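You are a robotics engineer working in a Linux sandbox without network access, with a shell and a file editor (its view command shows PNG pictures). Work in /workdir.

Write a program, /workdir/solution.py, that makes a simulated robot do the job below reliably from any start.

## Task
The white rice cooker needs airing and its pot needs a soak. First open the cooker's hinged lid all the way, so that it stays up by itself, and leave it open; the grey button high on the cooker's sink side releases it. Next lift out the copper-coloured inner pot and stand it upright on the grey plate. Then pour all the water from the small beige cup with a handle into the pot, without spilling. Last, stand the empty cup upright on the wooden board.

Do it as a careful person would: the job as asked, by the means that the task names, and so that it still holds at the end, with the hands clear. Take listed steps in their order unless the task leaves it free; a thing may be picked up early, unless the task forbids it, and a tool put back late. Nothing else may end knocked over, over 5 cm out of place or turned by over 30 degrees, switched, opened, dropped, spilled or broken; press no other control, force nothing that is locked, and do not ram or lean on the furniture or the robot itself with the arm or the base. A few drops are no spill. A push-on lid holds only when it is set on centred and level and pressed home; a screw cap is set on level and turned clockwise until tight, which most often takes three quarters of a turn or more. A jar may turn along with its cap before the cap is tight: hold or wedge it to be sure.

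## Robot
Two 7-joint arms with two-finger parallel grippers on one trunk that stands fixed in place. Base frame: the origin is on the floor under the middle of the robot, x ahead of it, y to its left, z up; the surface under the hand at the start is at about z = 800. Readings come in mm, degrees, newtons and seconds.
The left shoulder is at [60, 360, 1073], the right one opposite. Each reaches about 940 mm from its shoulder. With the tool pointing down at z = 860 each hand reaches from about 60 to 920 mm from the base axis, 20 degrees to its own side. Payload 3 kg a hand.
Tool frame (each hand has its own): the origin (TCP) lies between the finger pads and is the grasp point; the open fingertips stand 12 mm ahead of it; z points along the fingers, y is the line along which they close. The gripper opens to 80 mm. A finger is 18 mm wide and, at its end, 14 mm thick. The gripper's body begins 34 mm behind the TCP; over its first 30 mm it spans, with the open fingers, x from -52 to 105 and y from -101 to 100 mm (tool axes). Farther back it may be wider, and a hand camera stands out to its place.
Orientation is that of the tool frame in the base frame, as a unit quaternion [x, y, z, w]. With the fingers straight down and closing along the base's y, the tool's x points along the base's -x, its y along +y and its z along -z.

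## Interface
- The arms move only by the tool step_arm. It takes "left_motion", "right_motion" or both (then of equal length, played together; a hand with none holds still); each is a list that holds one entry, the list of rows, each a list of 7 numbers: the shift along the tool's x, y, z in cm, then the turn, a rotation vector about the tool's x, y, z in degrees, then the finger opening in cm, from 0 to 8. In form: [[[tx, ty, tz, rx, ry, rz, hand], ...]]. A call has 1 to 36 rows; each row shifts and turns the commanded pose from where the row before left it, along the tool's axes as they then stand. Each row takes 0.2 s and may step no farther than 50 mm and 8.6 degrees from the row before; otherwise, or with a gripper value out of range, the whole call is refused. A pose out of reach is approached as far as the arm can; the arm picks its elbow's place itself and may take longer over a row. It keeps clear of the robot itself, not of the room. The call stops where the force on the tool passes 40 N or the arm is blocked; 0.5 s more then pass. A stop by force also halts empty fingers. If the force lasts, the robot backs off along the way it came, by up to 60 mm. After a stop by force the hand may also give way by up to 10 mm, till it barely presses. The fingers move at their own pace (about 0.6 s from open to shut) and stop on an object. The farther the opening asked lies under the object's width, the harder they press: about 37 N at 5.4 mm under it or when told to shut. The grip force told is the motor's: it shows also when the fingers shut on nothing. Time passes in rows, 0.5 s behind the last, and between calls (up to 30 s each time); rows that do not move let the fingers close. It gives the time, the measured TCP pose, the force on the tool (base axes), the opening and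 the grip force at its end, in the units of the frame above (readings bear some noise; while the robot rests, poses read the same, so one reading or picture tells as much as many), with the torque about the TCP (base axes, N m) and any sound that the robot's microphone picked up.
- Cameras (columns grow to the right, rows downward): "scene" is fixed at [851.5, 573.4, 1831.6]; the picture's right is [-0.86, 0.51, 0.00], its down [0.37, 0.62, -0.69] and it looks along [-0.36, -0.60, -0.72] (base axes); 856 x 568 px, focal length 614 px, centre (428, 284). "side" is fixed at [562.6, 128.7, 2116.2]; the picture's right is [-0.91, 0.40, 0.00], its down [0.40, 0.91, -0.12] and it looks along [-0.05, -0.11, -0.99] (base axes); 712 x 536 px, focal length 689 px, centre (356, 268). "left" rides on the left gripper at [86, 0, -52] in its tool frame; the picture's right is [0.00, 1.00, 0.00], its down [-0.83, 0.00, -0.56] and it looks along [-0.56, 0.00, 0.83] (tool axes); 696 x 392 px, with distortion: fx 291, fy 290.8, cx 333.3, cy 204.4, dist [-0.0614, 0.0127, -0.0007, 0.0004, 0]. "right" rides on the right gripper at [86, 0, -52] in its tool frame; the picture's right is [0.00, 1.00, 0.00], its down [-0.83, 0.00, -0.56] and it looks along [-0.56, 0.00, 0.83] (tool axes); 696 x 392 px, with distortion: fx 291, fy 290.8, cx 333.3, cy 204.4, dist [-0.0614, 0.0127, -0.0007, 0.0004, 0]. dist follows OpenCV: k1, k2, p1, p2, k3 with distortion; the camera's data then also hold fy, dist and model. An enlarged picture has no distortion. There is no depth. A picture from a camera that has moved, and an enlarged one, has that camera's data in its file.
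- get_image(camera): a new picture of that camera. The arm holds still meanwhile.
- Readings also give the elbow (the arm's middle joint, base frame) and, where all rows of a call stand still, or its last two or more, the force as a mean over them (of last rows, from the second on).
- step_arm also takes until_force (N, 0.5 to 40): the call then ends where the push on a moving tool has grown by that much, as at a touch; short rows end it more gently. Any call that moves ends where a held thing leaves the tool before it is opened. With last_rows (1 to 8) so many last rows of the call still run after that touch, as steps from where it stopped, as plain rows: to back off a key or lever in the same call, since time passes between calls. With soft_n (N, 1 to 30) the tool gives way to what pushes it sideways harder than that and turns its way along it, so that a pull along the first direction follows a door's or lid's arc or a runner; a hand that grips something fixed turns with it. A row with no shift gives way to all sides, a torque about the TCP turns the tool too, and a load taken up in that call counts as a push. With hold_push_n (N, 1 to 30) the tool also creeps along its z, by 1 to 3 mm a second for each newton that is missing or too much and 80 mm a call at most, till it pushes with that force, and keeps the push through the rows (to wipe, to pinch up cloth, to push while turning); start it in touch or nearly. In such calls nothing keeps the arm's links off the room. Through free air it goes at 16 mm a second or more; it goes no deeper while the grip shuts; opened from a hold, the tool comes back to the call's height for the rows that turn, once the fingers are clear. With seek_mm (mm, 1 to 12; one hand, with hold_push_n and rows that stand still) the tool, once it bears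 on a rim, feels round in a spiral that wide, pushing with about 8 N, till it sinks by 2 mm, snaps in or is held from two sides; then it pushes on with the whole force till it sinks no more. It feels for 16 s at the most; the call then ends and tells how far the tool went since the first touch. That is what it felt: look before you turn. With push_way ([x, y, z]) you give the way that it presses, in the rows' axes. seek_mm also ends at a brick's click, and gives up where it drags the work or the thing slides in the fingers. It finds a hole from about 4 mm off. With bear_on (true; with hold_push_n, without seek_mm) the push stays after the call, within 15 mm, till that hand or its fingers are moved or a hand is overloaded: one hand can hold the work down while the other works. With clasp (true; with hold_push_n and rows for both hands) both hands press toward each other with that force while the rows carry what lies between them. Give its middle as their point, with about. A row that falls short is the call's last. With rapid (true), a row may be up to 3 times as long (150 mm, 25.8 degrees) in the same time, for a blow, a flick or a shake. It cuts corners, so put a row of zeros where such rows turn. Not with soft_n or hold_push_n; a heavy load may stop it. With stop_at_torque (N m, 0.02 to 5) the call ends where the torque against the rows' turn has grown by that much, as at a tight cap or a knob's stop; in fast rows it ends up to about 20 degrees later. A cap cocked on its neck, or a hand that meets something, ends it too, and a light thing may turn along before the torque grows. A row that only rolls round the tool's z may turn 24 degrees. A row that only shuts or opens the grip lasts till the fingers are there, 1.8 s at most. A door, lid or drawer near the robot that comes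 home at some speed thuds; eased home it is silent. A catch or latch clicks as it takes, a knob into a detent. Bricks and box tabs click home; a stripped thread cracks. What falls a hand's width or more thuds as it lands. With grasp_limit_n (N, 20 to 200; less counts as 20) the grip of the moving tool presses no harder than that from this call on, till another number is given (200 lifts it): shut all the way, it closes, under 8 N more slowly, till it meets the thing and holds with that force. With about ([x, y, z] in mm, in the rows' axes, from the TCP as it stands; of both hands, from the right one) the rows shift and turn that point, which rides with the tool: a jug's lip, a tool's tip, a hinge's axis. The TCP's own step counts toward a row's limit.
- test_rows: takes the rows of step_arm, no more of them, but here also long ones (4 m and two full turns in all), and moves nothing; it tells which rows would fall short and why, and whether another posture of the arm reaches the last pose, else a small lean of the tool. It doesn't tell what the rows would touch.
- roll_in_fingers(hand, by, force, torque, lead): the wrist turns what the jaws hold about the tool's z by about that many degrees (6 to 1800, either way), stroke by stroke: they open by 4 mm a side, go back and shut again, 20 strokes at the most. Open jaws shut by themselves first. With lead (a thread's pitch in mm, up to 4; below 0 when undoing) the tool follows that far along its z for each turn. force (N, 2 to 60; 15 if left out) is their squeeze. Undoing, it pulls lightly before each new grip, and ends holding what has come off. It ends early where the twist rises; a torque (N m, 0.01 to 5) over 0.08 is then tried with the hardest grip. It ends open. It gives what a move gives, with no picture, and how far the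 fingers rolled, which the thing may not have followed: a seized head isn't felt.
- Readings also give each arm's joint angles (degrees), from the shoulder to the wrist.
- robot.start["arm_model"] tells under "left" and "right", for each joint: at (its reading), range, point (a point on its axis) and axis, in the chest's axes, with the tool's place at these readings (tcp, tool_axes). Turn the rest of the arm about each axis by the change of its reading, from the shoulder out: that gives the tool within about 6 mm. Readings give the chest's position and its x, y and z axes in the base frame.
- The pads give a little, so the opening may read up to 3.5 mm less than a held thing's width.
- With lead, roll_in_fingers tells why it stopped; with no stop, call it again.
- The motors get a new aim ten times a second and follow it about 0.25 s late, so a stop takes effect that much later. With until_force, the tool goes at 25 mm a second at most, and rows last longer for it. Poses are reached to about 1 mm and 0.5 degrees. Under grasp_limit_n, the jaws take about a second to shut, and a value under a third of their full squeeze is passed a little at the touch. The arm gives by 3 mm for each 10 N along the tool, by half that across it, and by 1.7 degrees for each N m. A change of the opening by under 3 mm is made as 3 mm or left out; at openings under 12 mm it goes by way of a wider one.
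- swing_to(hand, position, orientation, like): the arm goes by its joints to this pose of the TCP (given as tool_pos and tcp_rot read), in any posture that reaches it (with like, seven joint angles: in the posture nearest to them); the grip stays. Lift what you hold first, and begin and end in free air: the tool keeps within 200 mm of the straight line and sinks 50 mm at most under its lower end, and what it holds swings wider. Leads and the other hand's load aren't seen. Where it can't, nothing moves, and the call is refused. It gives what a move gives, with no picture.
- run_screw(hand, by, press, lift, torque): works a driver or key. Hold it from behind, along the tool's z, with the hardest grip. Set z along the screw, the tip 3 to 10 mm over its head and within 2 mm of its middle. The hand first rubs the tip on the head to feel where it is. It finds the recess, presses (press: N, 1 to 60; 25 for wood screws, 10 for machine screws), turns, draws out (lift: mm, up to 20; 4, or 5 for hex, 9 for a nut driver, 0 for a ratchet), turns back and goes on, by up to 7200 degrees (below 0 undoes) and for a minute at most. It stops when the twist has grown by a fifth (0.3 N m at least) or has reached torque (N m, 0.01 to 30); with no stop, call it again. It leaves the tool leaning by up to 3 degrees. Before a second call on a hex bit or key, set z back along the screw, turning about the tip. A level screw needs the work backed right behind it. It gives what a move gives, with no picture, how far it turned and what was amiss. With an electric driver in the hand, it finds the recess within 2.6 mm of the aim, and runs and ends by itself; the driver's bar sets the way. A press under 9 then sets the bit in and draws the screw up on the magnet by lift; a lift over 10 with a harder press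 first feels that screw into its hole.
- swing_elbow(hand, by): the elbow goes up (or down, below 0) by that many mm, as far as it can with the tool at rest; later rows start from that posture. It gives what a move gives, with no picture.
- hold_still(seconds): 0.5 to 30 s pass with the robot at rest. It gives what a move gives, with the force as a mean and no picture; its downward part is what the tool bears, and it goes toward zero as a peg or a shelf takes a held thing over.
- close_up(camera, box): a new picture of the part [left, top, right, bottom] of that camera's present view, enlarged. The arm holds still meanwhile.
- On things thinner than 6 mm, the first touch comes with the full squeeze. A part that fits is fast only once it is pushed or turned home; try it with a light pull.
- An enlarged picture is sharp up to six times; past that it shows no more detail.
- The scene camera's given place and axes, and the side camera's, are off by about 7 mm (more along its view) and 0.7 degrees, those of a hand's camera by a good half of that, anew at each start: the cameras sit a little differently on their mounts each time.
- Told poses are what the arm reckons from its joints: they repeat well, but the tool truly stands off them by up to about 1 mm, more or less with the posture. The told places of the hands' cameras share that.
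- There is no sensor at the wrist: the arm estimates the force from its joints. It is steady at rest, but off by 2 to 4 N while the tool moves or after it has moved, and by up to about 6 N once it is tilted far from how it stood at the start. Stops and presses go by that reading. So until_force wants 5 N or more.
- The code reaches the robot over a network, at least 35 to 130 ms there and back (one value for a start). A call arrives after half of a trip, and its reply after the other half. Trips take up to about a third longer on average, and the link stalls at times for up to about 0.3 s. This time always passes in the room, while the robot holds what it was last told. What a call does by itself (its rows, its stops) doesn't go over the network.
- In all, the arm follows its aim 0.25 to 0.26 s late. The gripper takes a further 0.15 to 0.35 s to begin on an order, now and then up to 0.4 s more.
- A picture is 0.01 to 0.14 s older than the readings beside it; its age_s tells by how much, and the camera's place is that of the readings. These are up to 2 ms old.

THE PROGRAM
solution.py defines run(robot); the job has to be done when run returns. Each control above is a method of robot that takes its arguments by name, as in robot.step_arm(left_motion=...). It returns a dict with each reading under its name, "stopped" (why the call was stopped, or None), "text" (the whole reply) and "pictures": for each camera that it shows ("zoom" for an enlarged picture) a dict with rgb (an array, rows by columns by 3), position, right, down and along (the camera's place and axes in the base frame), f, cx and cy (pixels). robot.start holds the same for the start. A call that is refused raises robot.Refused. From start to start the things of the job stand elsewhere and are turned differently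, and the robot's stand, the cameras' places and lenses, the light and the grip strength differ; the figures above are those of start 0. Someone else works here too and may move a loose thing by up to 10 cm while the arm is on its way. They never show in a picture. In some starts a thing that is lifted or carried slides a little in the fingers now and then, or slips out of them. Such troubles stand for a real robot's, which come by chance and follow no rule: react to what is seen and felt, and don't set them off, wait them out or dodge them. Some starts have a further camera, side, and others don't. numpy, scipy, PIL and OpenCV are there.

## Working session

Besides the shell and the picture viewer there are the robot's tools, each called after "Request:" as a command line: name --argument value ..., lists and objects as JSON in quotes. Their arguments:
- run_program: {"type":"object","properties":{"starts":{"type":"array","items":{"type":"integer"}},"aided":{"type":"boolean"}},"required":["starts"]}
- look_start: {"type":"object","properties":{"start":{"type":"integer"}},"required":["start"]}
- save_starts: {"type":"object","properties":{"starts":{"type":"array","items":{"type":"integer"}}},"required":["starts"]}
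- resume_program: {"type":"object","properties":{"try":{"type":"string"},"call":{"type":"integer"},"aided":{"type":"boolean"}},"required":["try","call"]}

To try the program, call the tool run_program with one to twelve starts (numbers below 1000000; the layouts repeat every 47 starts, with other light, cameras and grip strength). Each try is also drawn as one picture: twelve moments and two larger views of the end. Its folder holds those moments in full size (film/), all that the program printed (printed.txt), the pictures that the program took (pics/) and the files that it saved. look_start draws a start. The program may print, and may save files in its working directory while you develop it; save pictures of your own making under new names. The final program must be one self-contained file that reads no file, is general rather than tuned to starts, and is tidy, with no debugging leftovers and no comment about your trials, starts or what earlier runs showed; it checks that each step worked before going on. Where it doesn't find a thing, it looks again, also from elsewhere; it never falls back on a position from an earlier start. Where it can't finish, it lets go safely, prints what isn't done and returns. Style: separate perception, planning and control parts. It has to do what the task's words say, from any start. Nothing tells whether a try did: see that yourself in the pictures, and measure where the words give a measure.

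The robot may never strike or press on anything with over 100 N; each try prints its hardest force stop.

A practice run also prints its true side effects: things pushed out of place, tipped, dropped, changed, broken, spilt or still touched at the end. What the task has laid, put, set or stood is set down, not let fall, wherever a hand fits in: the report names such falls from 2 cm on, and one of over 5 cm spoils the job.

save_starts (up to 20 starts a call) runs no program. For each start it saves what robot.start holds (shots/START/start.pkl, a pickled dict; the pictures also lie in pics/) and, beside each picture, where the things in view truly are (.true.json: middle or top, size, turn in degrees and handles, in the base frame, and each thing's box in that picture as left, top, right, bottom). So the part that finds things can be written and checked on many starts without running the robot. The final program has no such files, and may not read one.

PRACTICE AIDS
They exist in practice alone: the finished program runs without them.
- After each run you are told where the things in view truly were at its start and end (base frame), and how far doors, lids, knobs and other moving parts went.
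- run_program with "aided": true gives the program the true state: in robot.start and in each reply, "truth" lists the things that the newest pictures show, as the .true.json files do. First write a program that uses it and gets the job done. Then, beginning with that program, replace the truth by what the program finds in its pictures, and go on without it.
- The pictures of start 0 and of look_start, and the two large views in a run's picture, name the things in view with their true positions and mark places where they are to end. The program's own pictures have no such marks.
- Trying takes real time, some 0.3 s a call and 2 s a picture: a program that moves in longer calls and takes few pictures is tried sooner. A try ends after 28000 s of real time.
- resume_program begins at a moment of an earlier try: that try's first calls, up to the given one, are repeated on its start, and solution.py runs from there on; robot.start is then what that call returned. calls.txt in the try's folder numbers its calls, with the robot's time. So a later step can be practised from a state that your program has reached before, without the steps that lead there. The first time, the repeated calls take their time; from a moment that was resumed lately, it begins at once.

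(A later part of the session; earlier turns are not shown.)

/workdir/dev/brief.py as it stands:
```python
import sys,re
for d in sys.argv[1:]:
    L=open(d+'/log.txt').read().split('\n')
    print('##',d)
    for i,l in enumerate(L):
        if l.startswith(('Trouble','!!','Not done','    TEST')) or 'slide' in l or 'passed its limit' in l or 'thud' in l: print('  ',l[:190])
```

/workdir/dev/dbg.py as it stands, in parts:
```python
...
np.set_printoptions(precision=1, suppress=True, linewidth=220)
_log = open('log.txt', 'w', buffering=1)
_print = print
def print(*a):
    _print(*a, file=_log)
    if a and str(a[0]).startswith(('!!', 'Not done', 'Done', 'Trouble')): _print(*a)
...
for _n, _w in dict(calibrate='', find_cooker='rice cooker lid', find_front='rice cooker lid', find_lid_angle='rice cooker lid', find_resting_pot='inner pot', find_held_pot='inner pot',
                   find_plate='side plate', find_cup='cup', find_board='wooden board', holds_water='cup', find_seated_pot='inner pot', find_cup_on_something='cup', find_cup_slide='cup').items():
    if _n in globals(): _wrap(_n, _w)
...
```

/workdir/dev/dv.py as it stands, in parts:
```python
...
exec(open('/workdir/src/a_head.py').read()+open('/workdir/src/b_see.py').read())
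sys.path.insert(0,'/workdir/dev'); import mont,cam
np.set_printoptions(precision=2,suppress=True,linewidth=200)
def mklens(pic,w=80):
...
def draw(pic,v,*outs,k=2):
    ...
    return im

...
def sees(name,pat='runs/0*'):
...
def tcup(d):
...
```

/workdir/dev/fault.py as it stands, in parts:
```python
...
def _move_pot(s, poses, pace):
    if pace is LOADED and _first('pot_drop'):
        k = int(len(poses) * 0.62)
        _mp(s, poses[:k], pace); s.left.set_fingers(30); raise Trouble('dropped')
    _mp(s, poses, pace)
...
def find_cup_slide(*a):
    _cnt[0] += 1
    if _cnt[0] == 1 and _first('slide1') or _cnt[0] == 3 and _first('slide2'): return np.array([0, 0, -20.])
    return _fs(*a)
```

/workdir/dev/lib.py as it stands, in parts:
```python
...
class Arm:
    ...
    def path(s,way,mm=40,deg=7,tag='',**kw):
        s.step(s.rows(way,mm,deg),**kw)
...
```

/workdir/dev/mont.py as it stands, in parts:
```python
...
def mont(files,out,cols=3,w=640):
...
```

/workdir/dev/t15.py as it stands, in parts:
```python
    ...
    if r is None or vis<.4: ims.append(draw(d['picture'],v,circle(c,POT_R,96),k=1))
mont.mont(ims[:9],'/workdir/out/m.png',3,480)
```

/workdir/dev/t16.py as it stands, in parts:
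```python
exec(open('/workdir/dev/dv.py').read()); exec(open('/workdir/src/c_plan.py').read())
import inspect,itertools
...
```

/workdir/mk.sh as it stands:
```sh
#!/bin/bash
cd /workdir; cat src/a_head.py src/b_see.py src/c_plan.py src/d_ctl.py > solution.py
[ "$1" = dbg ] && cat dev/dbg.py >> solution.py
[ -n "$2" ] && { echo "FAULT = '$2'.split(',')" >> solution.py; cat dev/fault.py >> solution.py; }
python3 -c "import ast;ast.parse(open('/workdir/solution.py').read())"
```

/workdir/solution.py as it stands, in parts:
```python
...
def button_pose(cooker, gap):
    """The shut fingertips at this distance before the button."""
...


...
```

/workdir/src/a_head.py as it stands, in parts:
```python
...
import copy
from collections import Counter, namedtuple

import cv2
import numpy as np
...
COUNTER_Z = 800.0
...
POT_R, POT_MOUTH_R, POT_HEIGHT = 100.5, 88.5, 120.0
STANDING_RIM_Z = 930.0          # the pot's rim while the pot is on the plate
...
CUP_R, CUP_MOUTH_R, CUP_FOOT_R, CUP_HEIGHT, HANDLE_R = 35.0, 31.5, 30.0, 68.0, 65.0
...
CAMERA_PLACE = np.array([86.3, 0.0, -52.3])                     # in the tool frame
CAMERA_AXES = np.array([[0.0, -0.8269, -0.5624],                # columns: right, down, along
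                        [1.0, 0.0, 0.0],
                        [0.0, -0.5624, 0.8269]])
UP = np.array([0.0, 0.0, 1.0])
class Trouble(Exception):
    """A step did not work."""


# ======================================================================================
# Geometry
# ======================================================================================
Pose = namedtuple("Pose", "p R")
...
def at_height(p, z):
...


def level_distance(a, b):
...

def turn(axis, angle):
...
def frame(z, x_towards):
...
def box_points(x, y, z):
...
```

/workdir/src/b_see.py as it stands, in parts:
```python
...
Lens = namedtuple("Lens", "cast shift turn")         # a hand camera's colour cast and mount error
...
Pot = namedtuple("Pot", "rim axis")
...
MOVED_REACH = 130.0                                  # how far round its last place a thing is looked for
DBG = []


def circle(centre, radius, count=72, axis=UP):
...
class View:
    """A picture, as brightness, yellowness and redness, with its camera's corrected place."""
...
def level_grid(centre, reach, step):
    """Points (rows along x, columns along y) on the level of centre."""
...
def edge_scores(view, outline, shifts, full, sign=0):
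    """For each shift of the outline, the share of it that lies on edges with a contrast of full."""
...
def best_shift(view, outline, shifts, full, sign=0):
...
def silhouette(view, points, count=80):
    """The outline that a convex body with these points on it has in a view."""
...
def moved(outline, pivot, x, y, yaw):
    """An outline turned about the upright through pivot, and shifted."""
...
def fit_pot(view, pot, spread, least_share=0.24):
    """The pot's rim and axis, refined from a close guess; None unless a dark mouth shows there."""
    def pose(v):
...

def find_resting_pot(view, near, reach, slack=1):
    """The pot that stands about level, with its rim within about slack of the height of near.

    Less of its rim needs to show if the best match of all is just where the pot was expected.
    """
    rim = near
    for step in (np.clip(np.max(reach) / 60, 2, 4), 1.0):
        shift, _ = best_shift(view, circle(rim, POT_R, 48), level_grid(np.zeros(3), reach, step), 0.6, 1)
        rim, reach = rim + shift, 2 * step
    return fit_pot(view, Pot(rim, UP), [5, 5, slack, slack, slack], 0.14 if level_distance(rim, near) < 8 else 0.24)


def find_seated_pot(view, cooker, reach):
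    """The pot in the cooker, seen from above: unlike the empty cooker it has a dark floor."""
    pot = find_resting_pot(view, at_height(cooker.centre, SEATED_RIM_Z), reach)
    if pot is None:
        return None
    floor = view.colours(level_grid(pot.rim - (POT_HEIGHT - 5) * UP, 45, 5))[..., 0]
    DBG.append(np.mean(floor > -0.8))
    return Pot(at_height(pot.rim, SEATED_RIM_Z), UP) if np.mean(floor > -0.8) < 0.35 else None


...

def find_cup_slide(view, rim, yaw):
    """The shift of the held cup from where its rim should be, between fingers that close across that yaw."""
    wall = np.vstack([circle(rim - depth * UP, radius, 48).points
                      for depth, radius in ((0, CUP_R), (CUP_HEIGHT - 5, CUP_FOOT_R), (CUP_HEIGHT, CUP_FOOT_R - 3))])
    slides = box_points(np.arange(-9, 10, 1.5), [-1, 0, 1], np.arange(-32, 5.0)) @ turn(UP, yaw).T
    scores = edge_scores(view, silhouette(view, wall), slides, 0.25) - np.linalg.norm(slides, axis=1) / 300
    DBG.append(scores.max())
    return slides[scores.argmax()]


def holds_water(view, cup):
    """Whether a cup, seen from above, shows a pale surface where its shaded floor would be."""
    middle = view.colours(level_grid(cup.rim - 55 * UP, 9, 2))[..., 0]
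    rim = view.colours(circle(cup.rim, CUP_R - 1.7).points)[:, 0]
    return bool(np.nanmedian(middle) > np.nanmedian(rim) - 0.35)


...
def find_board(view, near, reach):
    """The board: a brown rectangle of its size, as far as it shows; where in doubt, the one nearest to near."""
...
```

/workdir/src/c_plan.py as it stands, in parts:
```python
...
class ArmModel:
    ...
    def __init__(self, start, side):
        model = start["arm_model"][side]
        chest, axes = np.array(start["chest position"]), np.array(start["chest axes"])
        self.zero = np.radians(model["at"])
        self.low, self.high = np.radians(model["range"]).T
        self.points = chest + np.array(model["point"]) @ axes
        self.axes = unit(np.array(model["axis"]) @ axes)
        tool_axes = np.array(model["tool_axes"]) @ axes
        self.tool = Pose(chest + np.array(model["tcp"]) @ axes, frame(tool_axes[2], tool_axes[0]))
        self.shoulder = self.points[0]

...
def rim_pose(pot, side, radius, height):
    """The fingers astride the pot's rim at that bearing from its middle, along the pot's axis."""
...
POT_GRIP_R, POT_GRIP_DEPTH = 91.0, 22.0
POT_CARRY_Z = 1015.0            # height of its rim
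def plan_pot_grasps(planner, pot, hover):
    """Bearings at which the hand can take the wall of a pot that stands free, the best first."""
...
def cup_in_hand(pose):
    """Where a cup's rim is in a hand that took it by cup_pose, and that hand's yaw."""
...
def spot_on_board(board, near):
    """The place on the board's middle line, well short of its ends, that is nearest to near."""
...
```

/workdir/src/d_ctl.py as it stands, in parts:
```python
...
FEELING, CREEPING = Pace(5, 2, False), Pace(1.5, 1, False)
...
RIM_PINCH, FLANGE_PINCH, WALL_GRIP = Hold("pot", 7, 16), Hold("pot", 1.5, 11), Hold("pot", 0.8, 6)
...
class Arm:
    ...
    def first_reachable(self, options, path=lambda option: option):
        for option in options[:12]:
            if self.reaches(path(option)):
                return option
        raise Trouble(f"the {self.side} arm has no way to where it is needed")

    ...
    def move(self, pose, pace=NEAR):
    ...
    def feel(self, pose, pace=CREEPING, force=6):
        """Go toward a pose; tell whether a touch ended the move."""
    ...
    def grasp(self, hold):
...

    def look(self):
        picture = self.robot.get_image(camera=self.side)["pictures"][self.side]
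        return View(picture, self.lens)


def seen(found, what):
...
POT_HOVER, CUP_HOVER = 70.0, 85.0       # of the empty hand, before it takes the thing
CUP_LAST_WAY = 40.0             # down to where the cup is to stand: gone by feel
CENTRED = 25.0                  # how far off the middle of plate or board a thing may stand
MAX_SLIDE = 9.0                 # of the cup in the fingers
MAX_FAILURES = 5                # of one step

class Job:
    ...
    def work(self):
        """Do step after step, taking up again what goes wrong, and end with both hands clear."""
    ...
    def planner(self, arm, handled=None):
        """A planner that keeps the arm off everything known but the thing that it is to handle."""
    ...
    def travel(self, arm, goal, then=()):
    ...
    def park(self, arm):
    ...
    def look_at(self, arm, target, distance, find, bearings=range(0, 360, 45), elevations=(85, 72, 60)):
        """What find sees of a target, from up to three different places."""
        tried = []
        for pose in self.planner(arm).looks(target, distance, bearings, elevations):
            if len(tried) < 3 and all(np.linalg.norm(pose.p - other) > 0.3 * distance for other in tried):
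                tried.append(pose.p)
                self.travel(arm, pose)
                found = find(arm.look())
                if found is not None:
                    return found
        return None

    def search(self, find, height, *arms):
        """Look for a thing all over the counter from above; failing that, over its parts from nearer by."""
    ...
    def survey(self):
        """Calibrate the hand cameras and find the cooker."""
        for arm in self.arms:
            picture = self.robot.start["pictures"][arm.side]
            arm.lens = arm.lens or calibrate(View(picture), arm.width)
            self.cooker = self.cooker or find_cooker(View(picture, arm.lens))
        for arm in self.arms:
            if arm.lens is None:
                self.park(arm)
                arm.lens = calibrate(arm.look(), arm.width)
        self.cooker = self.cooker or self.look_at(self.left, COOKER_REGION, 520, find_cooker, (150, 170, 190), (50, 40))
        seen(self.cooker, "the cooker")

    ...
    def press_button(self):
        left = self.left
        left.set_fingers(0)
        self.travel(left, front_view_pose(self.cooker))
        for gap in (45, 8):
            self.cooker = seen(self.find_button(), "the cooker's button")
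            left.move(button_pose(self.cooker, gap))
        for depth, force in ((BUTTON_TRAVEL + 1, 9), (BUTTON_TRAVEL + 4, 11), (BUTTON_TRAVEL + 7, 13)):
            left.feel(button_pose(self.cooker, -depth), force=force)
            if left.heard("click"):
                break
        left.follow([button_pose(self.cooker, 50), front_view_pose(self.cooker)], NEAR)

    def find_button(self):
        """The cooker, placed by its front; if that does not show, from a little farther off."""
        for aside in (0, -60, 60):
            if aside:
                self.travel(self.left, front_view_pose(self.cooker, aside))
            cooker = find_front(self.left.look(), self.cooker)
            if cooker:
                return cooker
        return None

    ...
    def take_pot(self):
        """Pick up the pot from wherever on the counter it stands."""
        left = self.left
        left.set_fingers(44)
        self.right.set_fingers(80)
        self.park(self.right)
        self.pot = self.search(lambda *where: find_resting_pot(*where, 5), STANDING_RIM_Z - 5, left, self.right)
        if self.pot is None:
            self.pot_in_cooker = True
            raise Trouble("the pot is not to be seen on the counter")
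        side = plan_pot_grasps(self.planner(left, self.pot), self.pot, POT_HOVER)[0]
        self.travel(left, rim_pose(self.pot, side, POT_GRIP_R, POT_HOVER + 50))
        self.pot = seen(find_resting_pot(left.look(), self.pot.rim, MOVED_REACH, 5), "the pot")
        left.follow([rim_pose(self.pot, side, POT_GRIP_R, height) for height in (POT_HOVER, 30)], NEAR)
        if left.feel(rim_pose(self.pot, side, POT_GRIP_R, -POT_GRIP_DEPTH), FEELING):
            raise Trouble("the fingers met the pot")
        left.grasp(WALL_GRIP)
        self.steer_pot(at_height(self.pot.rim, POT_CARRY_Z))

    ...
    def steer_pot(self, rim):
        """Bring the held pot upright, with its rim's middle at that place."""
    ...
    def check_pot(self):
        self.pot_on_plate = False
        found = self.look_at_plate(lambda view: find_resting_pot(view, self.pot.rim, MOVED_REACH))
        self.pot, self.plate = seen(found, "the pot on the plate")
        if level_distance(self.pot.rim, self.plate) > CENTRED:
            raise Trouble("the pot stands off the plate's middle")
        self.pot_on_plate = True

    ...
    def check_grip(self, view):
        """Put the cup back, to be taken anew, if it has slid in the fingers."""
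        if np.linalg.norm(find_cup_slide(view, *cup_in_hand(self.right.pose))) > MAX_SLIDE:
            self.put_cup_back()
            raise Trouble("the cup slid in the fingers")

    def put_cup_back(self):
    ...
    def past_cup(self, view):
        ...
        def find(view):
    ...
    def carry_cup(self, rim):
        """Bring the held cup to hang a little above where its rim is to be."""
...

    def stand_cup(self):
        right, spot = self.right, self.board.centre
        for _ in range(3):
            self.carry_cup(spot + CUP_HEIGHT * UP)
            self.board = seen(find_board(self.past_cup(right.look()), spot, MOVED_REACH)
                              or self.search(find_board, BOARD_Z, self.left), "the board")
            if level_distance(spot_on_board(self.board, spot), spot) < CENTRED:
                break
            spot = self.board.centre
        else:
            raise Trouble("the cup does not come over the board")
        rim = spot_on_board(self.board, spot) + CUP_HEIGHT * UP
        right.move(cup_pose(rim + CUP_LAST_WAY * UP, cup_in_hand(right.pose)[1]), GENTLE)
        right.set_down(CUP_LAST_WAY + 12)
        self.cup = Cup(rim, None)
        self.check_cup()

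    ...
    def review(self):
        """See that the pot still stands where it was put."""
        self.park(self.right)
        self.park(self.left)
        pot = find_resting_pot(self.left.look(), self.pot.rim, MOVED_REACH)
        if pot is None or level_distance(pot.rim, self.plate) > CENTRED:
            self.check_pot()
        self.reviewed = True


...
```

```bash
cd /workdir && python3 - <<'E'
s=open('src/a_head.py').read()
s=s.replace('''    """A step did not work."""
''','''    """A step did not work."""


class NoWay(Trouble):
    """An arm cannot get to where it is needed; it has not moved."""
''')
open('src/a_head.py','w').write(s)

s=open('src/b_see.py').read()
s=s.replace('''def find_seated_pot(''','''def find_loose_pot(view, near, reach):
    """The pot, seen from above, when it may stand on the counter or askew on something low."""
    shifts = level_grid(np.zeros(3), reach, np.clip(np.max(reach) / 60, 2, 4))
    options = [(*best_shift(view, circle(at_height(near, z), POT_R, 48), shifts, 0.6, 1), z)
               for z in COUNTER_Z + POT_HEIGHT + np.arange(0, 25, 8)]
    shift, _, z = max(options, key=lambda option: option[1])
    return fit_pot(view, Pot(at_height(near + shift, z), UP), [5, 5, 5, 3, 3])


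def find_seated_pot(''')
s=s.replace('''def find_resting_pot(view, near, reach, slack=1):
    """The pot that stands about level, with its rim within about slack of the height of near.
''','''def find_resting_pot(view, near, reach):
    """The pot that stands level, with its rim at the height of near.
''')
s=s.replace("[5, 5, slack, slack, slack]","[5, 5, 1, 1, 1]").replace("for step in (np.clip(np.max(reach) / 60, 2, 4), 1.0):","for step in (2.0, 1.0):")
open('src/b_see.py','w').write(s)

s=open('src/d_ctl.py').read()
s=s.replace('''raise Trouble(f"the {self.side} arm has no way''','''raise NoWay(f"the {self.side} arm has no way''')
s=s.replace('''                tried.append(pose.p)
                self.travel(arm, pose)
                found = find(arm.look())
                if found is not None:
                    return found
''','''                tried.append(pose.p)
                with suppress(NoWay):
                    self.travel(arm, pose)
                    found = find(arm.look())
                    if found is not None:
                        return found
''')
old=s[s.index("        self.pot = self.search(lambda *where: find_resting_pot"):s.index("        self.steer_pot(at_height(self.pot.rim, POT_CARRY_Z))")]
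new='''        self.pot = self.search(find_loose_pot, STANDING_RIM_Z, left, self.right)
        if self.pot is None:
            self.pot_in_cooker = True
            raise Trouble("the pot is not to be seen on the counter")
        near = self.pot.rim
        self.pot = seen(self.look_at(left, near, 330, lambda view: find_loose_pot(view, near, MOVED_REACH)), "the pot")
        side = plan_pot_grasps(self.planner(left, self.pot), self.pot, POT_HOVER)[0]
        self.travel(left, rim_pose(self.pot, side, POT_GRIP_R, POT_HOVER))
        left.move(rim_pose(self.pot, side, POT_GRIP_R, 35))
        if left.feel(rim_pose(self.pot, side, POT_GRIP_R, -POT_GRIP_DEPTH), FEELING):
            left.shift(6 * UP)
        left.grasp(WALL_GRIP)
'''
s=s.replace(old,new)
old=s[s.index("    def stand_cup(self):"):s.index("            if level_distance(spot_on_board(self.board, spot), spot) < CENTRED")]
new='''    def find_board_under_cup(self, spot):
        """The board, as either hand sees it; failing that, the cup is put back to leave the view free."""
        board = (find_board(self.past_cup(self.right.look()), spot, MOVED_REACH)
                 or find_board(self.left.look(), spot, MOVED_REACH))
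        if board is None:
            self.board = None
            self.put_cup_back()
        return seen(board, "the board")

    def stand_cup(self):
        right, spot = self.right, self.board.centre
        for _ in range(3):
            self.carry_cup(spot + CUP_HEIGHT * UP)
            self.board = self.find_board_under_cup(spot)
'''
s=s.replace(old,new)
open('src/d_ctl.py','w').write(s)
s=open('src/a_head.py').read()
s=s.replace("from collections import Counter, namedtuple\n","from collections import Counter, namedtuple\nfrom contextlib import suppress\n")
open('src/a_head.py','w').write(s)
s=open('dev/dbg.py').read()
s=s.replace("find_seated_pot='inner pot',","find_seated_pot='inner pot', find_loose_pot='inner pot',")
open('dev/dbg.py','w').write(s)
E
sed -i 's/int(len(poses) \* 0.62)/int(len(poses) * 0.8)/' dev/fault.py; ./mk.sh dbg pot_drop,plate_moved,board_moved,pot_moved,pot_off
```

```text
(no output)
```

Request:
run_program --starts '[63,65,66]' --aided true

```text
start 63: the program ran to its end; ended at 290 s after 149 calls; force stops 0; side effects: none; picture: runs/030_start63/film.png
truly, at the start (base frame, mm): rice cooker lid middle [767.0, 160.0, 1016.0], turned to 1.5 degrees (shut 0.0, open 86.0); side plate middle [334.0, 143.0, 810.0], turned -6.0 degrees; cup middle [299.0, -38.0, 834.0], turned 13.0 degrees; wooden board middle [551.0, -291.0, 809.0], turned 120.0 degrees
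truly, at the end (base frame, mm): rice cooker lid middle [789.0, 21.0, 1121.0], turned to 86.0 degrees (shut 0.0, open 86.0); inner pot middle [340.0, 146.0, 871.0], turned 137.0 degrees; side plate middle [337.0, 143.0, 810.0], turned -9.0 degrees; cup middle [543.0, -276.0, 849.0], turned 116.0 degrees; wooden board middle [551.0, -291.0, 809.0], turned 120.0 degrees
truly, parts that move: rice cooker lid turns from 0 (shut) to 86 (open) degrees: 1.5 at the start, 1.5 to 86 on the way, 86 at the end; lid release button slides from 0 (shut) to 5 (open) mm: -0 at the start, -0 to 2.9 on the way, -0 at the end; cook lever slides from 0 (shut) to 14 (open) mm: -0 at the start, -0 to -0 on the way, -0 at the end; tap knob turns from 0 (shut) to 180 (open) degrees: 0 at the start, 0 to 0 on the way, 0 at the end; soap pump slides from 0 (shut) to 16 (open) mm: -0 at the start, -0 to -0 on the way, -0 at the end; right soap box clip turns from 0 (shut) to 90 (open) degrees: 60 at the start, 60 to 60 on the way, 60 at the end; stove knob turns from 0 (shut) to 160 (open) degrees: 0 at the start, 0 to 0 on the way, 0 at the end; pot sensor slides from 0 (shut) to 5 (open) mm: -0 at the start, -0 to -0 on the way, -0 at the end
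!! FAULT plate_moved
!! FAULT pot_drop
Trouble: dropped.
!! FAULT pot_off
!! WRONG 18 find_resting_pot [-5.1, 26.3, 56.2]
!! MISSED 19 find_plate
!! MISSED 20 find_resting_pot
Trouble: the pot stands off the plate's middle.
!! FAULT board_moved
!! FAULT pot_moved
Done.

start 65: the program ran to its end; ended at 346 s after 180 calls; force stops 0; side effects: none; picture: runs/030_start65/film.png
truly, at the start (base frame, mm): rice cooker lid middle [817.0, 110.0, 1016.0], turned to 1.5 degrees (shut 0.0, open 86.0); side plate middle [368.0, 110.0, 810.0], turned -24.0 degrees; cup middle [419.0, -122.0, 834.0], turned -4.0 degrees; wooden board middle [449.0, -340.0, 806.0], turned -112.0 degrees
truly, at the end (base frame, mm): rice cooker lid middle [839.0, -29.0, 1121.0], turned to 86.0 degrees (shut 0.0, open 86.0); inner pot middle [383.0, 98.0, 873.0], turned -158.0 degrees; side plate middle [369.0, 115.0, 810.0], turned -31.0 degrees; cup middle [464.0, -355.0, 846.0], turned -56.0 degrees; wooden board middle [449.0, -340.0, 806.0], turned -112.0 degrees
truly, parts that move: rice cooker lid turns from 0 (shut) to 86 (open) degrees: 1.5 at the start, 1.5 to 86 on the way, 86 at the end; lid release button slides from 0 (shut) to 5 (open) mm: -0 at the start, -0 to 4 on the way, -0 at the end; cook lever slides from 0 (shut) to 14 (open) mm: -0 at the start, -0 to -0 on the way, -0 at the end; tap knob turns from 0 (shut) to 180 (open) degrees: 0 at the start, 0 to 0 on the way, 0 at the end; soap pump slides from 0 (shut) to 16 (open) mm: -0 at the start, -0 to -0 on the way, -0 at the end; right soap box clip turns from 0 (shut) to 90 (open) degrees: 60 at the start, 60 to 60 on the way, 60 at the end; stove knob turns from 0 (shut) to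 160 (open) degrees: 0 at the start, 0 to 0 on the way, 0 at the end; pot sensor slides from 0 (shut) to 5 (open) mm: -0 at the start, -0 to -0 on the way, -0 at the end
!! FAULT plate_moved
!! FAULT pot_drop
Trouble: dropped.
!! FAULT pot_off
!! WRONG 18 find_resting_pot [-8.8, 19.8, 57.3]
!! MISSED 19 find_plate
!! MISSED 20 find_resting_pot
!! FAULT board_moved
!! FAULT pot_moved
Trouble: the cup slid in the fingers.
!! MISSED 32 find_resting_pot
!! MISSED 35 find_resting_pot
!! MISSED 37 find_board
!! MISSED 38 find_board
Trouble: the board is not to be seen.
Done.

start 66: the program ran to its end; ended at 316 s after 170 calls; force stops 0; side effects: none; picture: runs/030_start66/film.png
truly, at the start (base frame, mm): rice cooker lid middle [817.0, 110.0, 1016.0], turned to 1.5 degrees (shut 0.0, open 86.0); side plate middle [369.0, 145.0, 810.0], turned -71.0 degrees; cup middle [371.0, -232.0, 834.0], turned 72.0 degrees; wooden board middle [612.0, -353.0, 809.0], turned -91.0 degrees
truly, at the end (base frame, mm): rice cooker lid middle [839.0, -29.0, 1121.0], turned to 86.0 degrees (shut 0.0, open 86.0); inner pot middle [369.0, 136.0, 870.0], turned 46.0 degrees; side plate middle [373.0, 137.0, 810.0], turned -74.0 degrees; cup middle [599.0, -362.0, 849.0], turned -148.0 degrees; wooden board middle [611.0, -353.0, 809.0], turned -91.0 degrees
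truly, parts that move: rice cooker lid turns from 0 (shut) to 86 (open) degrees: 1.5 at the start, 1.5 to 86 on the way, 86 at the end; lid release button slides from 0 (shut) to 5 (open) mm: -0 at the start, -0 to 3.1 on the way, -0 at the end; cook lever slides from 0 (shut) to 14 (open) mm: -0 at the start, -0 to -0 on the way, -0 at the end; tap knob turns from 0 (shut) to 180 (open) degrees: 0 at the start, 0 to 0 on the way, 0 at the end; soap pump slides from 0 (shut) to 16 (open) mm: -0 at the start, -0 to -0 on the way, -0 at the end; stove knob turns from 0 (shut) to 160 (open) degrees: 0 at the start, 0 to 0 on the way, 0 at the end; pot sensor slides from 0 (shut) to 5 (open) mm: -0 at the start, -0 to -0 on the way, -0 at the end
!! FAULT plate_moved
!! FAULT pot_drop
Trouble: dropped.
!! FAULT pot_off
!! WRONG 18 find_resting_pot [7.9, 30.2, 56.1]
!! MISSED 19 find_plate
!! MISSED 20 find_resting_pot
!! FAULT board_moved
!! FAULT pot_moved
!! MISSED 28 find_resting_pot
!! MISSED 31 find_resting_pot
!! WRONG 39 find_resting_pot [-13.5, 23.0, 56.4]
!! MISSED 40 find_plate
Trouble: the pot stands off the plate's middle.
Done.
```

```bash
cd /workdir && awk '/FAULT pot_off/{f=1} f' runs/030_start65/log.txt | grep -v "^  *[0-9.]* [lr] " | cut -c1-190 | head -70
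```

```text
!! FAULT pot_off
          held [389.0, 90.0, 882.0] yaw -157.0 tilt 1 now None in tool [ 0.4 87.  50.4]
          held [388.0, 90.0, 877.0] yaw -157.0 tilt 2 now None in tool [ 0.9 88.  50.1]
== check_pot
SEE 18 find_resting_pot -> ([374.2, 117.8, 930.3] [0.0, 0.0, 1.0]) | true [383.0, 98.0, 873.0] yaw -158.0 tilt 6 now None (0.2s) [0.32, 1.0]
!! WRONG 18 find_resting_pot [-8.8, 19.8, 57.3]
SEE 19 find_plate -> None | true [369.0, 115.0, 810.0] yaw -31.0 tilt 0 now None (0.3s) [0.23, 0.54, 0.56]
!! MISSED 19 find_plate
SEE 20 find_resting_pot -> None | true [383.0, 98.0, 873.0] yaw -158.0 tilt 6 now None (0.4s) [0.23, 1.0]
!! MISSED 20 find_resting_pot
SEE 21 find_resting_pot -> ([380.1, 111.6, 930.5] [0.0, 0.0, 1.0]) | true [383.0, 98.0, 873.0] yaw -158.0 tilt 6 now None (0.2s) [0.33, 1.0]
SEE 22 find_plate -> [372.4, 115.9, 820.0] | true [369.0, 115.0, 810.0] yaw -31.0 tilt 0 now None (0.3s) [0.36, 0.52, 0.67]
== take_cup
== search
SEE 23 find_board -> ([450.0, -340.0, 812.0] 69) | true [449.0, -340.0, 806.0] yaw -112.0 tilt 0 now None (0.4s) [0.93, 0.07, 0.0]
!! FAULT board_moved
SEE 24 find_cup_on_something -> ([403.0, -120.5, 868.0] 356.0) | true [404.0, -121.0, 834.0] yaw -4.0 tilt 0 now None (0.2s) [0.82, 1.0, 0.46, 0.21, 0.77, 0.81]
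SEE 25 find_cup -> ([403.5, -120.0, 868.0] 356.0) | true [404.0, -121.0, 834.0] yaw -4.0 tilt 0 now None (0.1s) [0.68, 1.0, 0.68, 1.0, 0.43]
          held [404.0, -120.0, 834.0] yaw -4.0 tilt 0 now None in tool [20.4  6.4 10. ]
          held [404.0, -120.0, 864.0] yaw -4.0 tilt 0 now None in tool [20.3  6.4  9.6]
== check_grip
SEE 26 find_cup_slide -> [-3.2, -0.1, -2.0] | true [404.0, -121.0, 864.0] yaw -4.0 tilt 0 now None (0.0s) [0.37]
!! FAULT pot_moved
== pour
          held [389.0, -88.0, 996.0] yaw -90.0 tilt 2 now None in tool [18.2  5.1 10.5]
          held [323.0, 59.0, 997.0] yaw -180.0 tilt 1 now None in tool [18.3  4.4  9.6]
== find_pot_under_cup
== check_grip
SEE 27 find_cup_slide -> [5.6, 2.0, -12.0] | true [323.0, 59.0, 997.0] yaw -180.0 tilt 1 now None (0.0s) [0.38]
== put_cup_back
== carry_cup
          held [401.5, -119.0, 996.0] yaw -60.0 tilt 1 now None in tool [17.9  4.3  9.7]
          held [402.5, -119.0, 874.0] yaw -60.0 tilt 2 now None in tool [19.   5.   9.9]
          held [401.5, -118.0, 846.0] yaw -60.0 tilt 2 now None in tool [18.5  4.8  9.7]
          held [401.5, -118.0, 835.0] yaw -60.0 tilt 1 now None in tool [18.   5.1 10. ]
Trouble: the cup slid in the fingers.
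== withdraw
== withdraw
== take_cup
SEE 28 find_cup_on_something -> ([403.0, -117.0, 868.0] 300.0) | true [401.3, -118.1, 834.0] yaw -59.0 tilt 0 now None (0.2s) [0.91, 1.0, 0.45, 0.21, 0.66, 0.58]
SEE 29 find_cup -> ([401.5, -117.0, 868.0] 302.0) | true [401.3, -118.1, 834.0] yaw -59.0 tilt 0 now None (0.1s) [0.7, 1.0, 0.7, 1.0, 0.73]
          held [402.5, -117.0, 834.0] yaw -60.0 tilt 0 now None in tool [19.1  9.2 10.1]
          held [402.5, -117.0, 864.0] yaw -60.0 tilt 0 now None in tool [19.2  8.8 10.3]
== check_grip
SEE 30 find_cup_slide -> [-1.0, 1.5, -1.0] | true [402.5, -117.0, 864.0] yaw -60.0 tilt 0 now None (0.0s) [0.44]
== pour
          held [351.6, 32.9, 996.0] yaw -96.0 tilt 0 now None in tool [19.3  8.8  9.8]
== find_pot_under_cup
== check_grip
SEE 31 find_cup_slide -> [-0.6, 3.1, -2.0] | true [351.6, 32.9, 996.0] yaw -96.0 tilt 0 now None (0.1s) [0.46]
SEE 32 find_resting_pot -> None | true [383.0, 98.0, 873.0] yaw -158.0 tilt 6 now None (0.3s) [0.15, 1.0]
!! MISSED 32 find_resting_pot
SEE 33 find_resting_pot -> ([380.7, 93.3, 930.5] [0.0, 0.0, 1.0]) | true [383.0, 98.0, 873.0] yaw -158.0 tilt 6 now None (0.3s) [0.38, 1.0]
          held [391.6, 73.9, 996.0] yaw -96.0 tilt 0 now None in tool [20.1  8.9  9.3]
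== find_pot_under_cup
== check_grip
SEE 34 find_cup_slide -> [-0.7, 1.3, -1.0] | true [391.6, 73.9, 996.0] yaw -96.0 tilt 0 now None (0.1s) [0.54]
SEE 35 find_resting_pot -> None | true [383.0, 98.0, 873.0] yaw -158.0 tilt 6 now None (0.2s) [0.15, 1.0]
!! MISSED 35 find_resting_pot
SEE 36 find_resting_pot -> ([377.6, 94.4, 930.8] [0.0, 0.0, 1.0]) | true [383.0, 98.0, 873.0] yaw -158.0 tilt 6 now None (0.3s) [0.31, 1.0]
          held [388.6, 75.9, 969.0] yaw -96.0 tilt 0 now None in tool [19.1  8.9  9.7]
          held [383.9, 89.6, 1012.0] yaw -174.0 tilt 110 now None in tool [15.9 10.7 10.2]
          held [383.9, 89.6, 1012.0] yaw -174.0 tilt 110 now None in tool [15.9 10.6 10.5]
          held [385.6, 77.8, 970.0] yaw -100.0 tilt 2 now None in tool [16.4 11.3  9.8]
== stand_cup
== carry_cup
          held [367.1, -285.8, 873.0] yaw -71.0 tilt 2 now None in tool [15.1 11.6  9.6]
          held [367.9, -285.9, 888.0] yaw -70.0 tilt 2 now None in tool [15.3 11.1 10. ]
== find_board_under_cup
SEE 37 find_board -> None | true [449.0, -340.0, 806.0] yaw -112.0 tilt 0 now None (0.1s) [0.08, 0.01, 0.0]
```

```bash
cd /workdir && cat > dev/t17.py <<'E'
exec(open('/workdir/dev/dv.py').read()); exec(open('/workdir/src/c_plan.py').read())
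def scores(view,rim,yaw):
    wall = np.vstack([circle(rim - depth * UP, radius, 48).points for depth, radius in ((0, CUP_R), (CUP_HEIGHT - 5, CUP_FOOT_R), (CUP_HEIGHT, CUP_FOOT_R - 3))])
    slides = box_points(np.arange(-9, 10, 1.5), [-1, 0, 1], np.arange(-32, 5.0)) @ turn(UP, yaw).T
    o=silhouette(view, wall); return slides,[edge_scores(view, o, slides, f) for f in (0.25,0.12)],o
def hand_of(pic):
    A=np.column_stack([pic['right'],pic['down'],pic['along']]); R=A@CAMERA_AXES.T; R=frame(R[:,2],R[:,0])
    return Pose(np.array(pic['position'])-R@CAMERA_PLACE,R)
rows=[];ims=[]
for d in sees('find_cup_slide','runs/0[23]*'):
    rim,yaw=d['args']; sl,S,o=scores(d['view'],rim,yaw); n=np.linalg.norm(sl,axis=1)
    rows.append(([round(s[n>9].max()-s[n<=6].max(),2) for s in S],d['f'][:12],round(S[0][n<=6].max(),2),d,o))
rows.sort(key=lambda r:-r[0][0])
print(len(rows)); [print(r[:3]) for r in rows[:8]]
ims=[draw(r[3]['picture'],r[3]['view'],r[4],k=1) for r in rows[:6]]
mont.mont(ims,'/workdir/out/m.png',3,480)
# the earlier, shallower grips: the cup sits 4 mm lower; pretend it was expected higher still
out=[]
for name in ('find_resting_pot','find_board'):
  for d in sees(name,'runs/02[57]*'):
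    if 'cup' not in d['truth']: continue
    h=hand_of(d['picture']); t=tcup(d)
    if np.linalg.norm(h.p-t)>45 or '025_s55' in d['f']: continue
    v=View(d['picture'],Lens(*d['lens'])); rim,yaw=cup_in_hand(h)
    sl,S,o=scores(v,rim+(0 if 's57' in d['f'] else 10)*UP,yaw); n=np.linalg.norm(sl,axis=1)
    out.append([round(s[n>9].max()-s[n<=6].max(),2) for s in S]+[d['f'][:10]])
print(sorted(out))
E
python3 dev/t17.py
```

```text
32
([np.float32(0.04), np.float32(0.13)], '030_s65_27_f', np.float32(0.38))
([np.float32(0.02), np.float32(0.08)], '028_s57_23_f', np.float32(0.53))
([np.float32(0.0), np.float32(0.08)], '030_s65_31_f', np.float32(0.48))
([np.float32(-0.01), np.float32(0.09)], '030_s65_34_f', np.float32(0.55))
([np.float32(-0.02), np.float32(0.02)], '029_s63_34_f', np.float32(0.46))
([np.float32(-0.02), np.float32(0.03)], '030_s63_35_f', np.float32(0.54))
([np.float32(-0.02), np.float32(0.02)], '030_s65_26_f', np.float32(0.38))
([np.float32(-0.02), np.float32(0.07)], '030_s66_30_f', np.float32(0.52))
[[np.float32(0.12), np.float32(0.22), '027_s56_21'], [np.float32(0.16), np.float32(0.19), '025_s50_20'], [np.float32(0.17), np.float32(0.23), '027_s102_2'], [np.float32(0.17), np.float32(0.23), '027_s54_20'], [np.float32(0.2), np.float32(0.23), '025_s64_20'], [np.float32(0.2), np.float32(0.24), '025_s50_19'], [np.float32(0.2), np.float32(0.26), '027_s102_2'], [np.float32(0.21), np.float32(0.2), '025_s51_20'], [np.float32(0.22), np.float32(0.24), '027_s56_19'], [np.float32(0.22), np.float32(0.26), '025_s49_20'], [np.float32(0.23), np.float32(0.25), '025_s51_19'], [np.float32(0.25), np.float32(0.27), '025_s64_19'], [np.float32(0.26), np.float32(0.29), '025_s49_19'], [np.float32(0.26), np.float32(0.33), '027_s57_20'], [np.float32(0.28), np.float32(0.36), '025_s52_20'],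 [np.float32(0.31), np.float32(0.34), '025_s48_19'], [np.float32(0.31), np.float32(0.38), '025_s52_19'], [np.float32(0.32), np.float32(0.33), '027_s54_19'], [np.float32(0.32), np.float32(0.39), '025_s47_21'], [np.float32(0.33), np.float32(0.43), '027_s55_21'], [np.float32(0.33), np.float32(0.44), '027_s53_20'], [np.float32(0.37), np.float32(0.38), '025_s47_20'], [np.float32(0.39), np.float32(0.45), '027_s55_19'], [np.float32(0.41), np.float32(0.43), '025_s48_20'], [np.float32(0.44), np.float32(0.41), '027_s57_19'], [np.float32(0.44), np.float32(0.52), '027_s53_19']]
```

View /workdir/out/m.png

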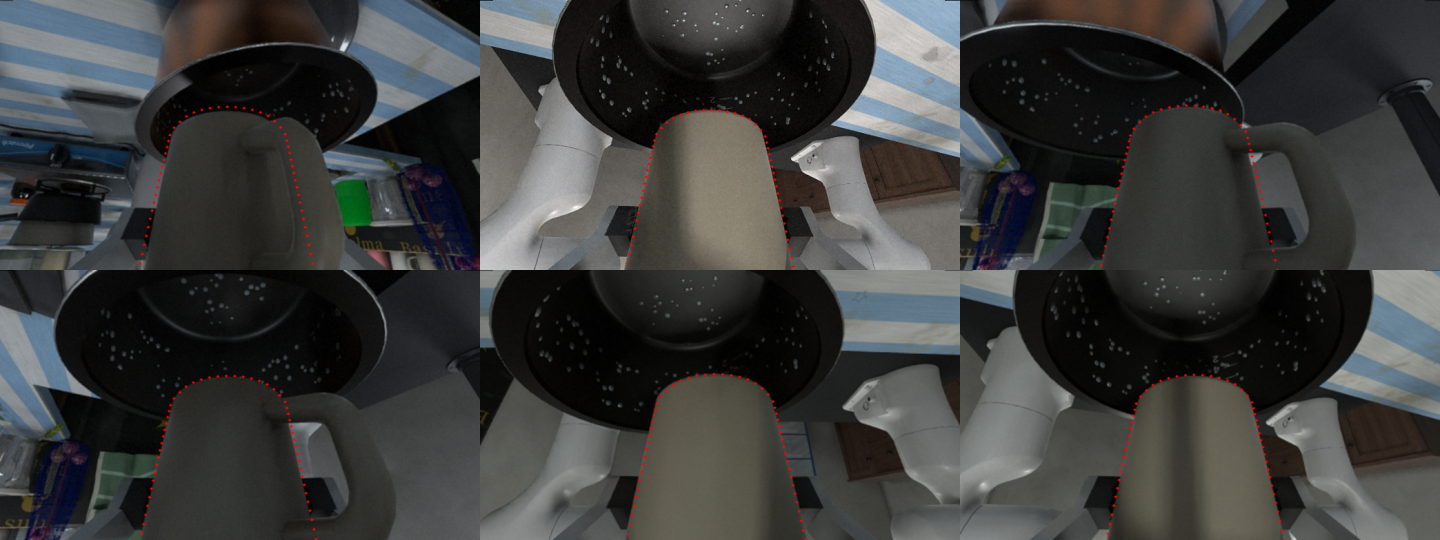

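```bash
cd /workdir && python3 - <<'E'
s=open('src/b_see.py').read()
a=s.index('def find_cup_slide'); b=s.index('def holds_water')
s=s[:a]+'''def has_slid(view, rim, yaw):
    """Whether the held cup clearly hangs a good way off where its rim should be; the fingers close across yaw."""
    wall = np.vstack([circle(rim - depth * UP, radius, 48).points
                      for depth, radius in ((0, CUP_R), (CUP_HEIGHT - 5, CUP_FOOT_R), (CUP_HEIGHT, CUP_FOOT_R - 3))])
    slides = box_points(np.arange(-9, 10, 1.5), [-1, 0, 1], np.arange(-32, 5.0)) @ turn(UP, yaw).T
    scores, lengths = edge_scores(view, silhouette(view, wall), slides, 0.25), np.linalg.norm(slides, axis=1)
    DBG.append(scores[lengths > 9].max() - scores[lengths <= 6].max())
    return bool(scores[lengths > 9].max() > scores[lengths <= 6].max() + 0.1)


'''+s[b:]
open('src/b_see.py','w').write(s)
s=open('src/d_ctl.py').read()
s=s.replace("MAX_SLIDE = 9.0                 # of the cup in the fingers\n","")
s=s.replace("if np.linalg.norm(find_cup_slide(view, *cup_in_hand(self.right.pose))) > MAX_SLIDE:","if has_slid(view, *cup_in_hand(self.right.pose)):")
open('src/d_ctl.py','w').write(s)
E
sed -i "s/find_cup_slide/has_slid/g" dev/dbg.py dev/fault.py; sed -i 's/return np.array(\[0, 0, -20.\])/return True/' dev/fault.py; sed -i "s/'slide' in l/'has_slid' in l/" dev/brief.py
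awk '/MISSED 37/{f=1} f' runs/030_start65/log.txt | grep -v "^  *[0-9.]* [lr] " | cut -c1-190 | head -30; awk '/WRONG 39/{f=1} f' runs/030_start66/log.txt | cut -c1-190 | head -50
```

```text
!! MISSED 37 find_board
SEE 38 find_board -> None | true [449.0, -340.0, 806.0] yaw -112.0 tilt 0 now None (0.1s) [0.52, 0.47, 0.02]
!! MISSED 38 find_board
== put_cup_back
== carry_cup
          held [402.9, -116.9, 997.0] yaw -70.0 tilt 2 now None in tool [16.  10.8  9.3]
          held [401.1, -117.8, 876.0] yaw -71.0 tilt 2 now None in tool [15.7 11.1 10.3]
          held [400.1, -117.8, 848.0] yaw -71.0 tilt 2 now None in tool [15.8 11.7 10.1]
          held [400.1, -116.8, 835.0] yaw -71.0 tilt 2 now None in tool [15.6 10.9 10.4]
Trouble: the board is not to be seen.
== withdraw
== withdraw
== take_cup
== search
SEE 39 find_board -> ([450.0, -340.0, 812.0] 69) | true [449.0, -340.0, 806.0] yaw -112.0 tilt 0 now None (0.3s) [0.93, 0.07, 0.0]
SEE 40 find_cup_on_something -> ([399.5, -117.0, 868.0] 290.0) | true [399.9, -117.9, 834.0] yaw -70.0 tilt 0 now None (0.1s) [0.82, 1.0, 0.51, 0.21, 0.71, 0.64]
SEE 41 find_cup -> ([399.0, -116.5, 868.0] 290.0) | true [399.9, -117.9, 834.0] yaw -70.0 tilt 0 now None (0.1s) [0.78, 0.99, 0.78, 0.99, 0.73]
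          held [400.1, -118.8, 834.0] yaw -71.0 tilt 0 now None in tool [20.5  9.3  9.5]
          held [400.1, -118.8, 864.0] yaw -71.0 tilt 0 now None in tool [20.1  9.5  9.3]
== check_grip
SEE 42 find_cup_slide -> [0.554, 0.833, 0.0] | true [400.1, -118.8, 864.0] yaw -71.0 tilt 0 now None (0.0s) [0.5]
== stand_cup
== carry_cup
          held [449.6, -340.6, 871.0] yaw -56.0 tilt 0 now None in tool [19.5  9.8  9.8]
          held [451.6, -341.6, 886.0] yaw -56.0 tilt 0 now None in tool [19.8  9.7 10.3]
== find_board_under_cup
SEE 43 find_board -> ([456.0, -338.0, 812.0] 69) | true [449.0, -340.0, 806.0] yaw -112.0 tilt 0 now None (0.2s) [0.67, 0.03, 0.0]
          held [456.6, -342.6, 886.0] yaw -56.0 tilt 0 now None in tool [19.6  9.1  9.2]
          held [455.6, -342.6, 846.0] yaw -56.0 tilt 0 now None in tool [20.1  9.6  9.8]
== check_cup
!! WRONG 39 find_resting_pot [-13.5, 23.0, 56.4]
SEE 40 find_plate -> None | true [373.0, 142.0, 810.0] yaw -72.0 tilt 0 now None (0.2s) [0.24, 0.54, 0.6]
!! MISSED 40 find_plate
  266.7 r  5 p[ 306.   -92.1 1124.3] w79.6 F[ 2  2 -1] q[ 144   63 -136  150   73  110  -28]  
SEE 41 find_resting_pot -> ([393.5, 120.3, 929.8] [0.0, 0.0, 1.0]) | true [394.0, 123.0, 874.0] yaw -16.0 tilt 7 now None (0.2s) [0.26, 1.0]
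SEE 42 find_plate -> [375.1, 144.8, 820.0] | true [373.0, 142.0, 810.0] yaw -72.0 tilt 0 now None (0.2s) [0.33, 0.33, 1.0]
Trouble: the pot stands off the plate's middle.
== withdraw
== withdraw
== take_pot
  270.9 r 10 p[ 452.9 -257.1 1307.7] w79.6 F[2 1 2] q[ 97  15 -99  82  15 134   0]  
== search
SEE 43 find_loose_pot -> ([388.3, 124.9, 934.6] [0.0, 0.0, 1.0]) | true [394.0, 123.0, 874.0] yaw -16.0 tilt 7 now None (1.8s) [0.7, 1.0]
  274.8 l  5 p[ 429.7  145.3 1171.5] w44.5 F[3 0 2] q[ 14  -4   7 108  17 107  20]  
SEE 44 find_loose_pot -> ([390.2, 124.1, 931.4] [0.0, 0.0, 1.0]) | true [394.0, 123.0, 874.0] yaw -16.0 tilt 7 now None (0.6s) [0.82, 1.0]
  277.6 l  6 p[ 375.4   33.7 1002.5] w44.5 F[2 1 1] q[ 23 -12  23 142   6  49  31]  
  278.8 l  3 p[374.3  34.6 966.6] w44.5 F[2 1 0] q[ 22  -8  24 144   5  43  32]  
  281.9 l 12 p[374.9  34.6 908.6] w44.5 F[ 1 -2  2] q[ 22   0  24 146  -1  34  37]  
  284.4 l  2 p[374.2  35.  908.4] w4.0 F[0 1 1] q[ 22   0  24 147   0  33  36]  
          held [388.0, 120.0, 874.0] yaw -14.0 tilt 6 now None in tool [ 1.7 86.1 34.4]
  288.4 l 17 p[374.2  33.2 992.5] w4.0 F[ 1  0 -5] q[ 23 -11  23 142   5  48  32]  
          held [388.0, 118.0, 958.0] yaw -14.0 tilt 6 now None in tool [ 1.5 85.7 35. ]
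== stand_pot
  292.1 l 14 p[443.5  86.6 992.3] w4.2 F[ 0 -2 -4] q[ 13  -7  22 139   3  48  83]  
          held [377.0, 141.0, 958.0] yaw 46.0 tilt 6 now None in tool [ 2.  85.7 34.8]
  294.6 r  8 p[ 439.3 -134.5 1074.4] w79.6 F[0 2 2] q[111 -11 -99 125  41  92 -22]  
SEE 45 find_held_pot -> ([374.1, 145.1, 1015.0] [-0.1, -0.005, 0.995]) | true [378.0, 141.0, 957.0] yaw 46.0 tilt 6 now None (0.4s) [0.44, 1.0]
SEE 46 find_plate -> [372.7, 137.8, 820.0] | true [372.0, 137.0, 810.0] yaw -73.0 tilt 0 now None (0.3s) [0.49, 0.69, 1.0]
  299.3 l 16 p[439.7  79.  916.7] w4.2 F[ 1 -1  0] q[ 13   4  22 139   3  43  83]  
          held [370.0, 133.0, 889.0] yaw 46.0 tilt 1 now None in tool [ 2.1 85.6 34.9]
  303.3 l 24 p[439.7  79.2 898.5] w3.9 F[ 1  3 -1] q[ 13   6  22 139   1  40  84] stopped in row 17 (left hand): the force on the tool changed by as much as  
          held [369.0, 134.0, 873.0] yaw 46.0 tilt 3 now None in tool [ 2.4 86.9 33.2]
  304.8 l  2 p[439.6  79.2 897.2] w43.9 F[0 0 0] q[ 13   6  22 139   1  39  84]  
  308.2 l 14 p[439.1  79.5 968.2] w43.9 F[ 1  2 -1] q[ 13  -3  22 137   6  50  82]  
  311.4 l 11 p[ 454.5  260.7 1307.8] w43.9 F[3 0 1] q[  7  -1   3  82   8 132  14]  
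== check_pot
  313.2 r  1 p[ 439.1 -142.6 1074.7] w79.6 F[2 3 2] q[108 -10 -97 126  42  93 -23]  
SEE 47 find_resting_pot -> ([372.8, 141.7, 930.2] [0.0, 0.0, 1.0]) | true [369.0, 136.0, 870.0] yaw 46.0 tilt 2 now None (0.2s) [0.43, 1.0]
SEE 48 find_plate -> [371.6, 136.9, 820.0] | true [373.0, 137.0, 810.0] yaw -74.0 tilt 0 now None (0.2s) [0.36, 0.56, 0.92]
== review
  316.1 r  8 p[ 451.2 -260.6 1308.3] w79.6 F[1 1 0] q[  96   18 -102   82   17  135   -3]  
SEE 49 find_resting_pot -> ([368.1, 134.5, 928.5] [0.0, 0.0, 1.0]) | true [369.0, 136.0, 870.0] yaw 46.0 tilt 2 now None (0.2s) [0.8, 1.0]
== withdraw
== withdraw
Done.
```

```bash
cd /workdir && cp -r src src_with_dbg && python3 - <<'E'
import re
s=open('src/b_see.py').read()
s='\n'.join(l for l in s.split('\n') if 'DBG' not in l)
open('src/b_see.py','w').write(s)
for f in ('dev/dbg.py',):
    t=open(f).read().replace("_log = open(","DBG = []\n_log = open(",1); open(f,'w').write(t)
t=open('dev/dv.py').read().replace("sys.path.insert","DBG=[]\nsys.path.insert",1); open('dev/dv.py','w').write(t)

s=open('src/d_ctl.py').read()
s=s.replace('''    def look(self):
        picture = self.robot.get_image(camera=self.side)["pictures"][self.side]
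        return View(picture, self.lens)
''','''    def picture(self):
        return self.robot.get_image(camera=self.side)["pictures"][self.side]

    def look(self):
        return View(self.picture(), self.lens)
''')
s=s.replace('''            picture = self.robot.start["pictures"][arm.side]
''','''            picture = arm.picture()
''')
s=s.replace('''        """The cooker, placed by its front; if that does not show, from a little farther off."""''','''        """The cooker, placed by its front; if that shows neither from here nor from beside, None."""''')
s=s.replace('''            self.cooker = seen(self.find_button(), "the cooker's button")
            left.move(button_pose(self.cooker, gap))
''','''            cooker = self.find_button()
            if cooker is None:
                self.park(left)
            self.cooker = cooker
            left.move(button_pose(seen(cooker, "the cooker's button"), gap))
''')
s=s.replace('''        self.pot, self.plate = seen(found, "the pot on the plate")
        if level_distance(self.pot.rim, self.plate) > CENTRED:
''','''        pot, self.plate = seen(found, "the pot on the plate")
        self.pot = find_resting_pot(self.left.look(), pot.rim, 40) or pot       # more exact from above
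        if level_distance(self.pot.rim, self.plate) > POT_CENTRED:
''')
s=s.replace('''CENTRED = 25.0                  # how far off the middle of plate or board a thing may stand
''','''NEAR_ENOUGH = 25.0              # how far a carried thing may hang off its place, or the cup stand off it
POT_CENTRED = 18.0              # how far the pot may stand off the plate's middle
''')
s=s.replace("level_distance(pot.rim, self.plate) > CENTRED","level_distance(pot.rim, self.plate) > POT_CENTRED")
s=re.sub(r'(?<![_A-Z])CENTRED','NEAR_ENOUGH',s)
open('src/d_ctl.py','w').write(s)
E
./mk.sh; python3 -m pyflakes solution.py 2>/dev/null | head; awk 'length>120{print FILENAME": "FNR": "length}' src/*.py; python3 - <<'E'
import re
s=open('/workdir/solution.py').read()
names=set(re.findall(r'^(?:def|class) (\w+)',s,re.M))|set(re.findall(r'^    def (\w+)',s,re.M))|set(re.findall(r'\b([A-Z][A-Z_]{2,})\b',s))
print([n for n in names if len(re.findall(r'\b'+n+r'\b',s))<2])
E
```

```text
src/b_see.py: 404: 122
src/b_see.py: 491: 122
src/d_ctl.py: 499: 121
['INTER_LINEAR']
```

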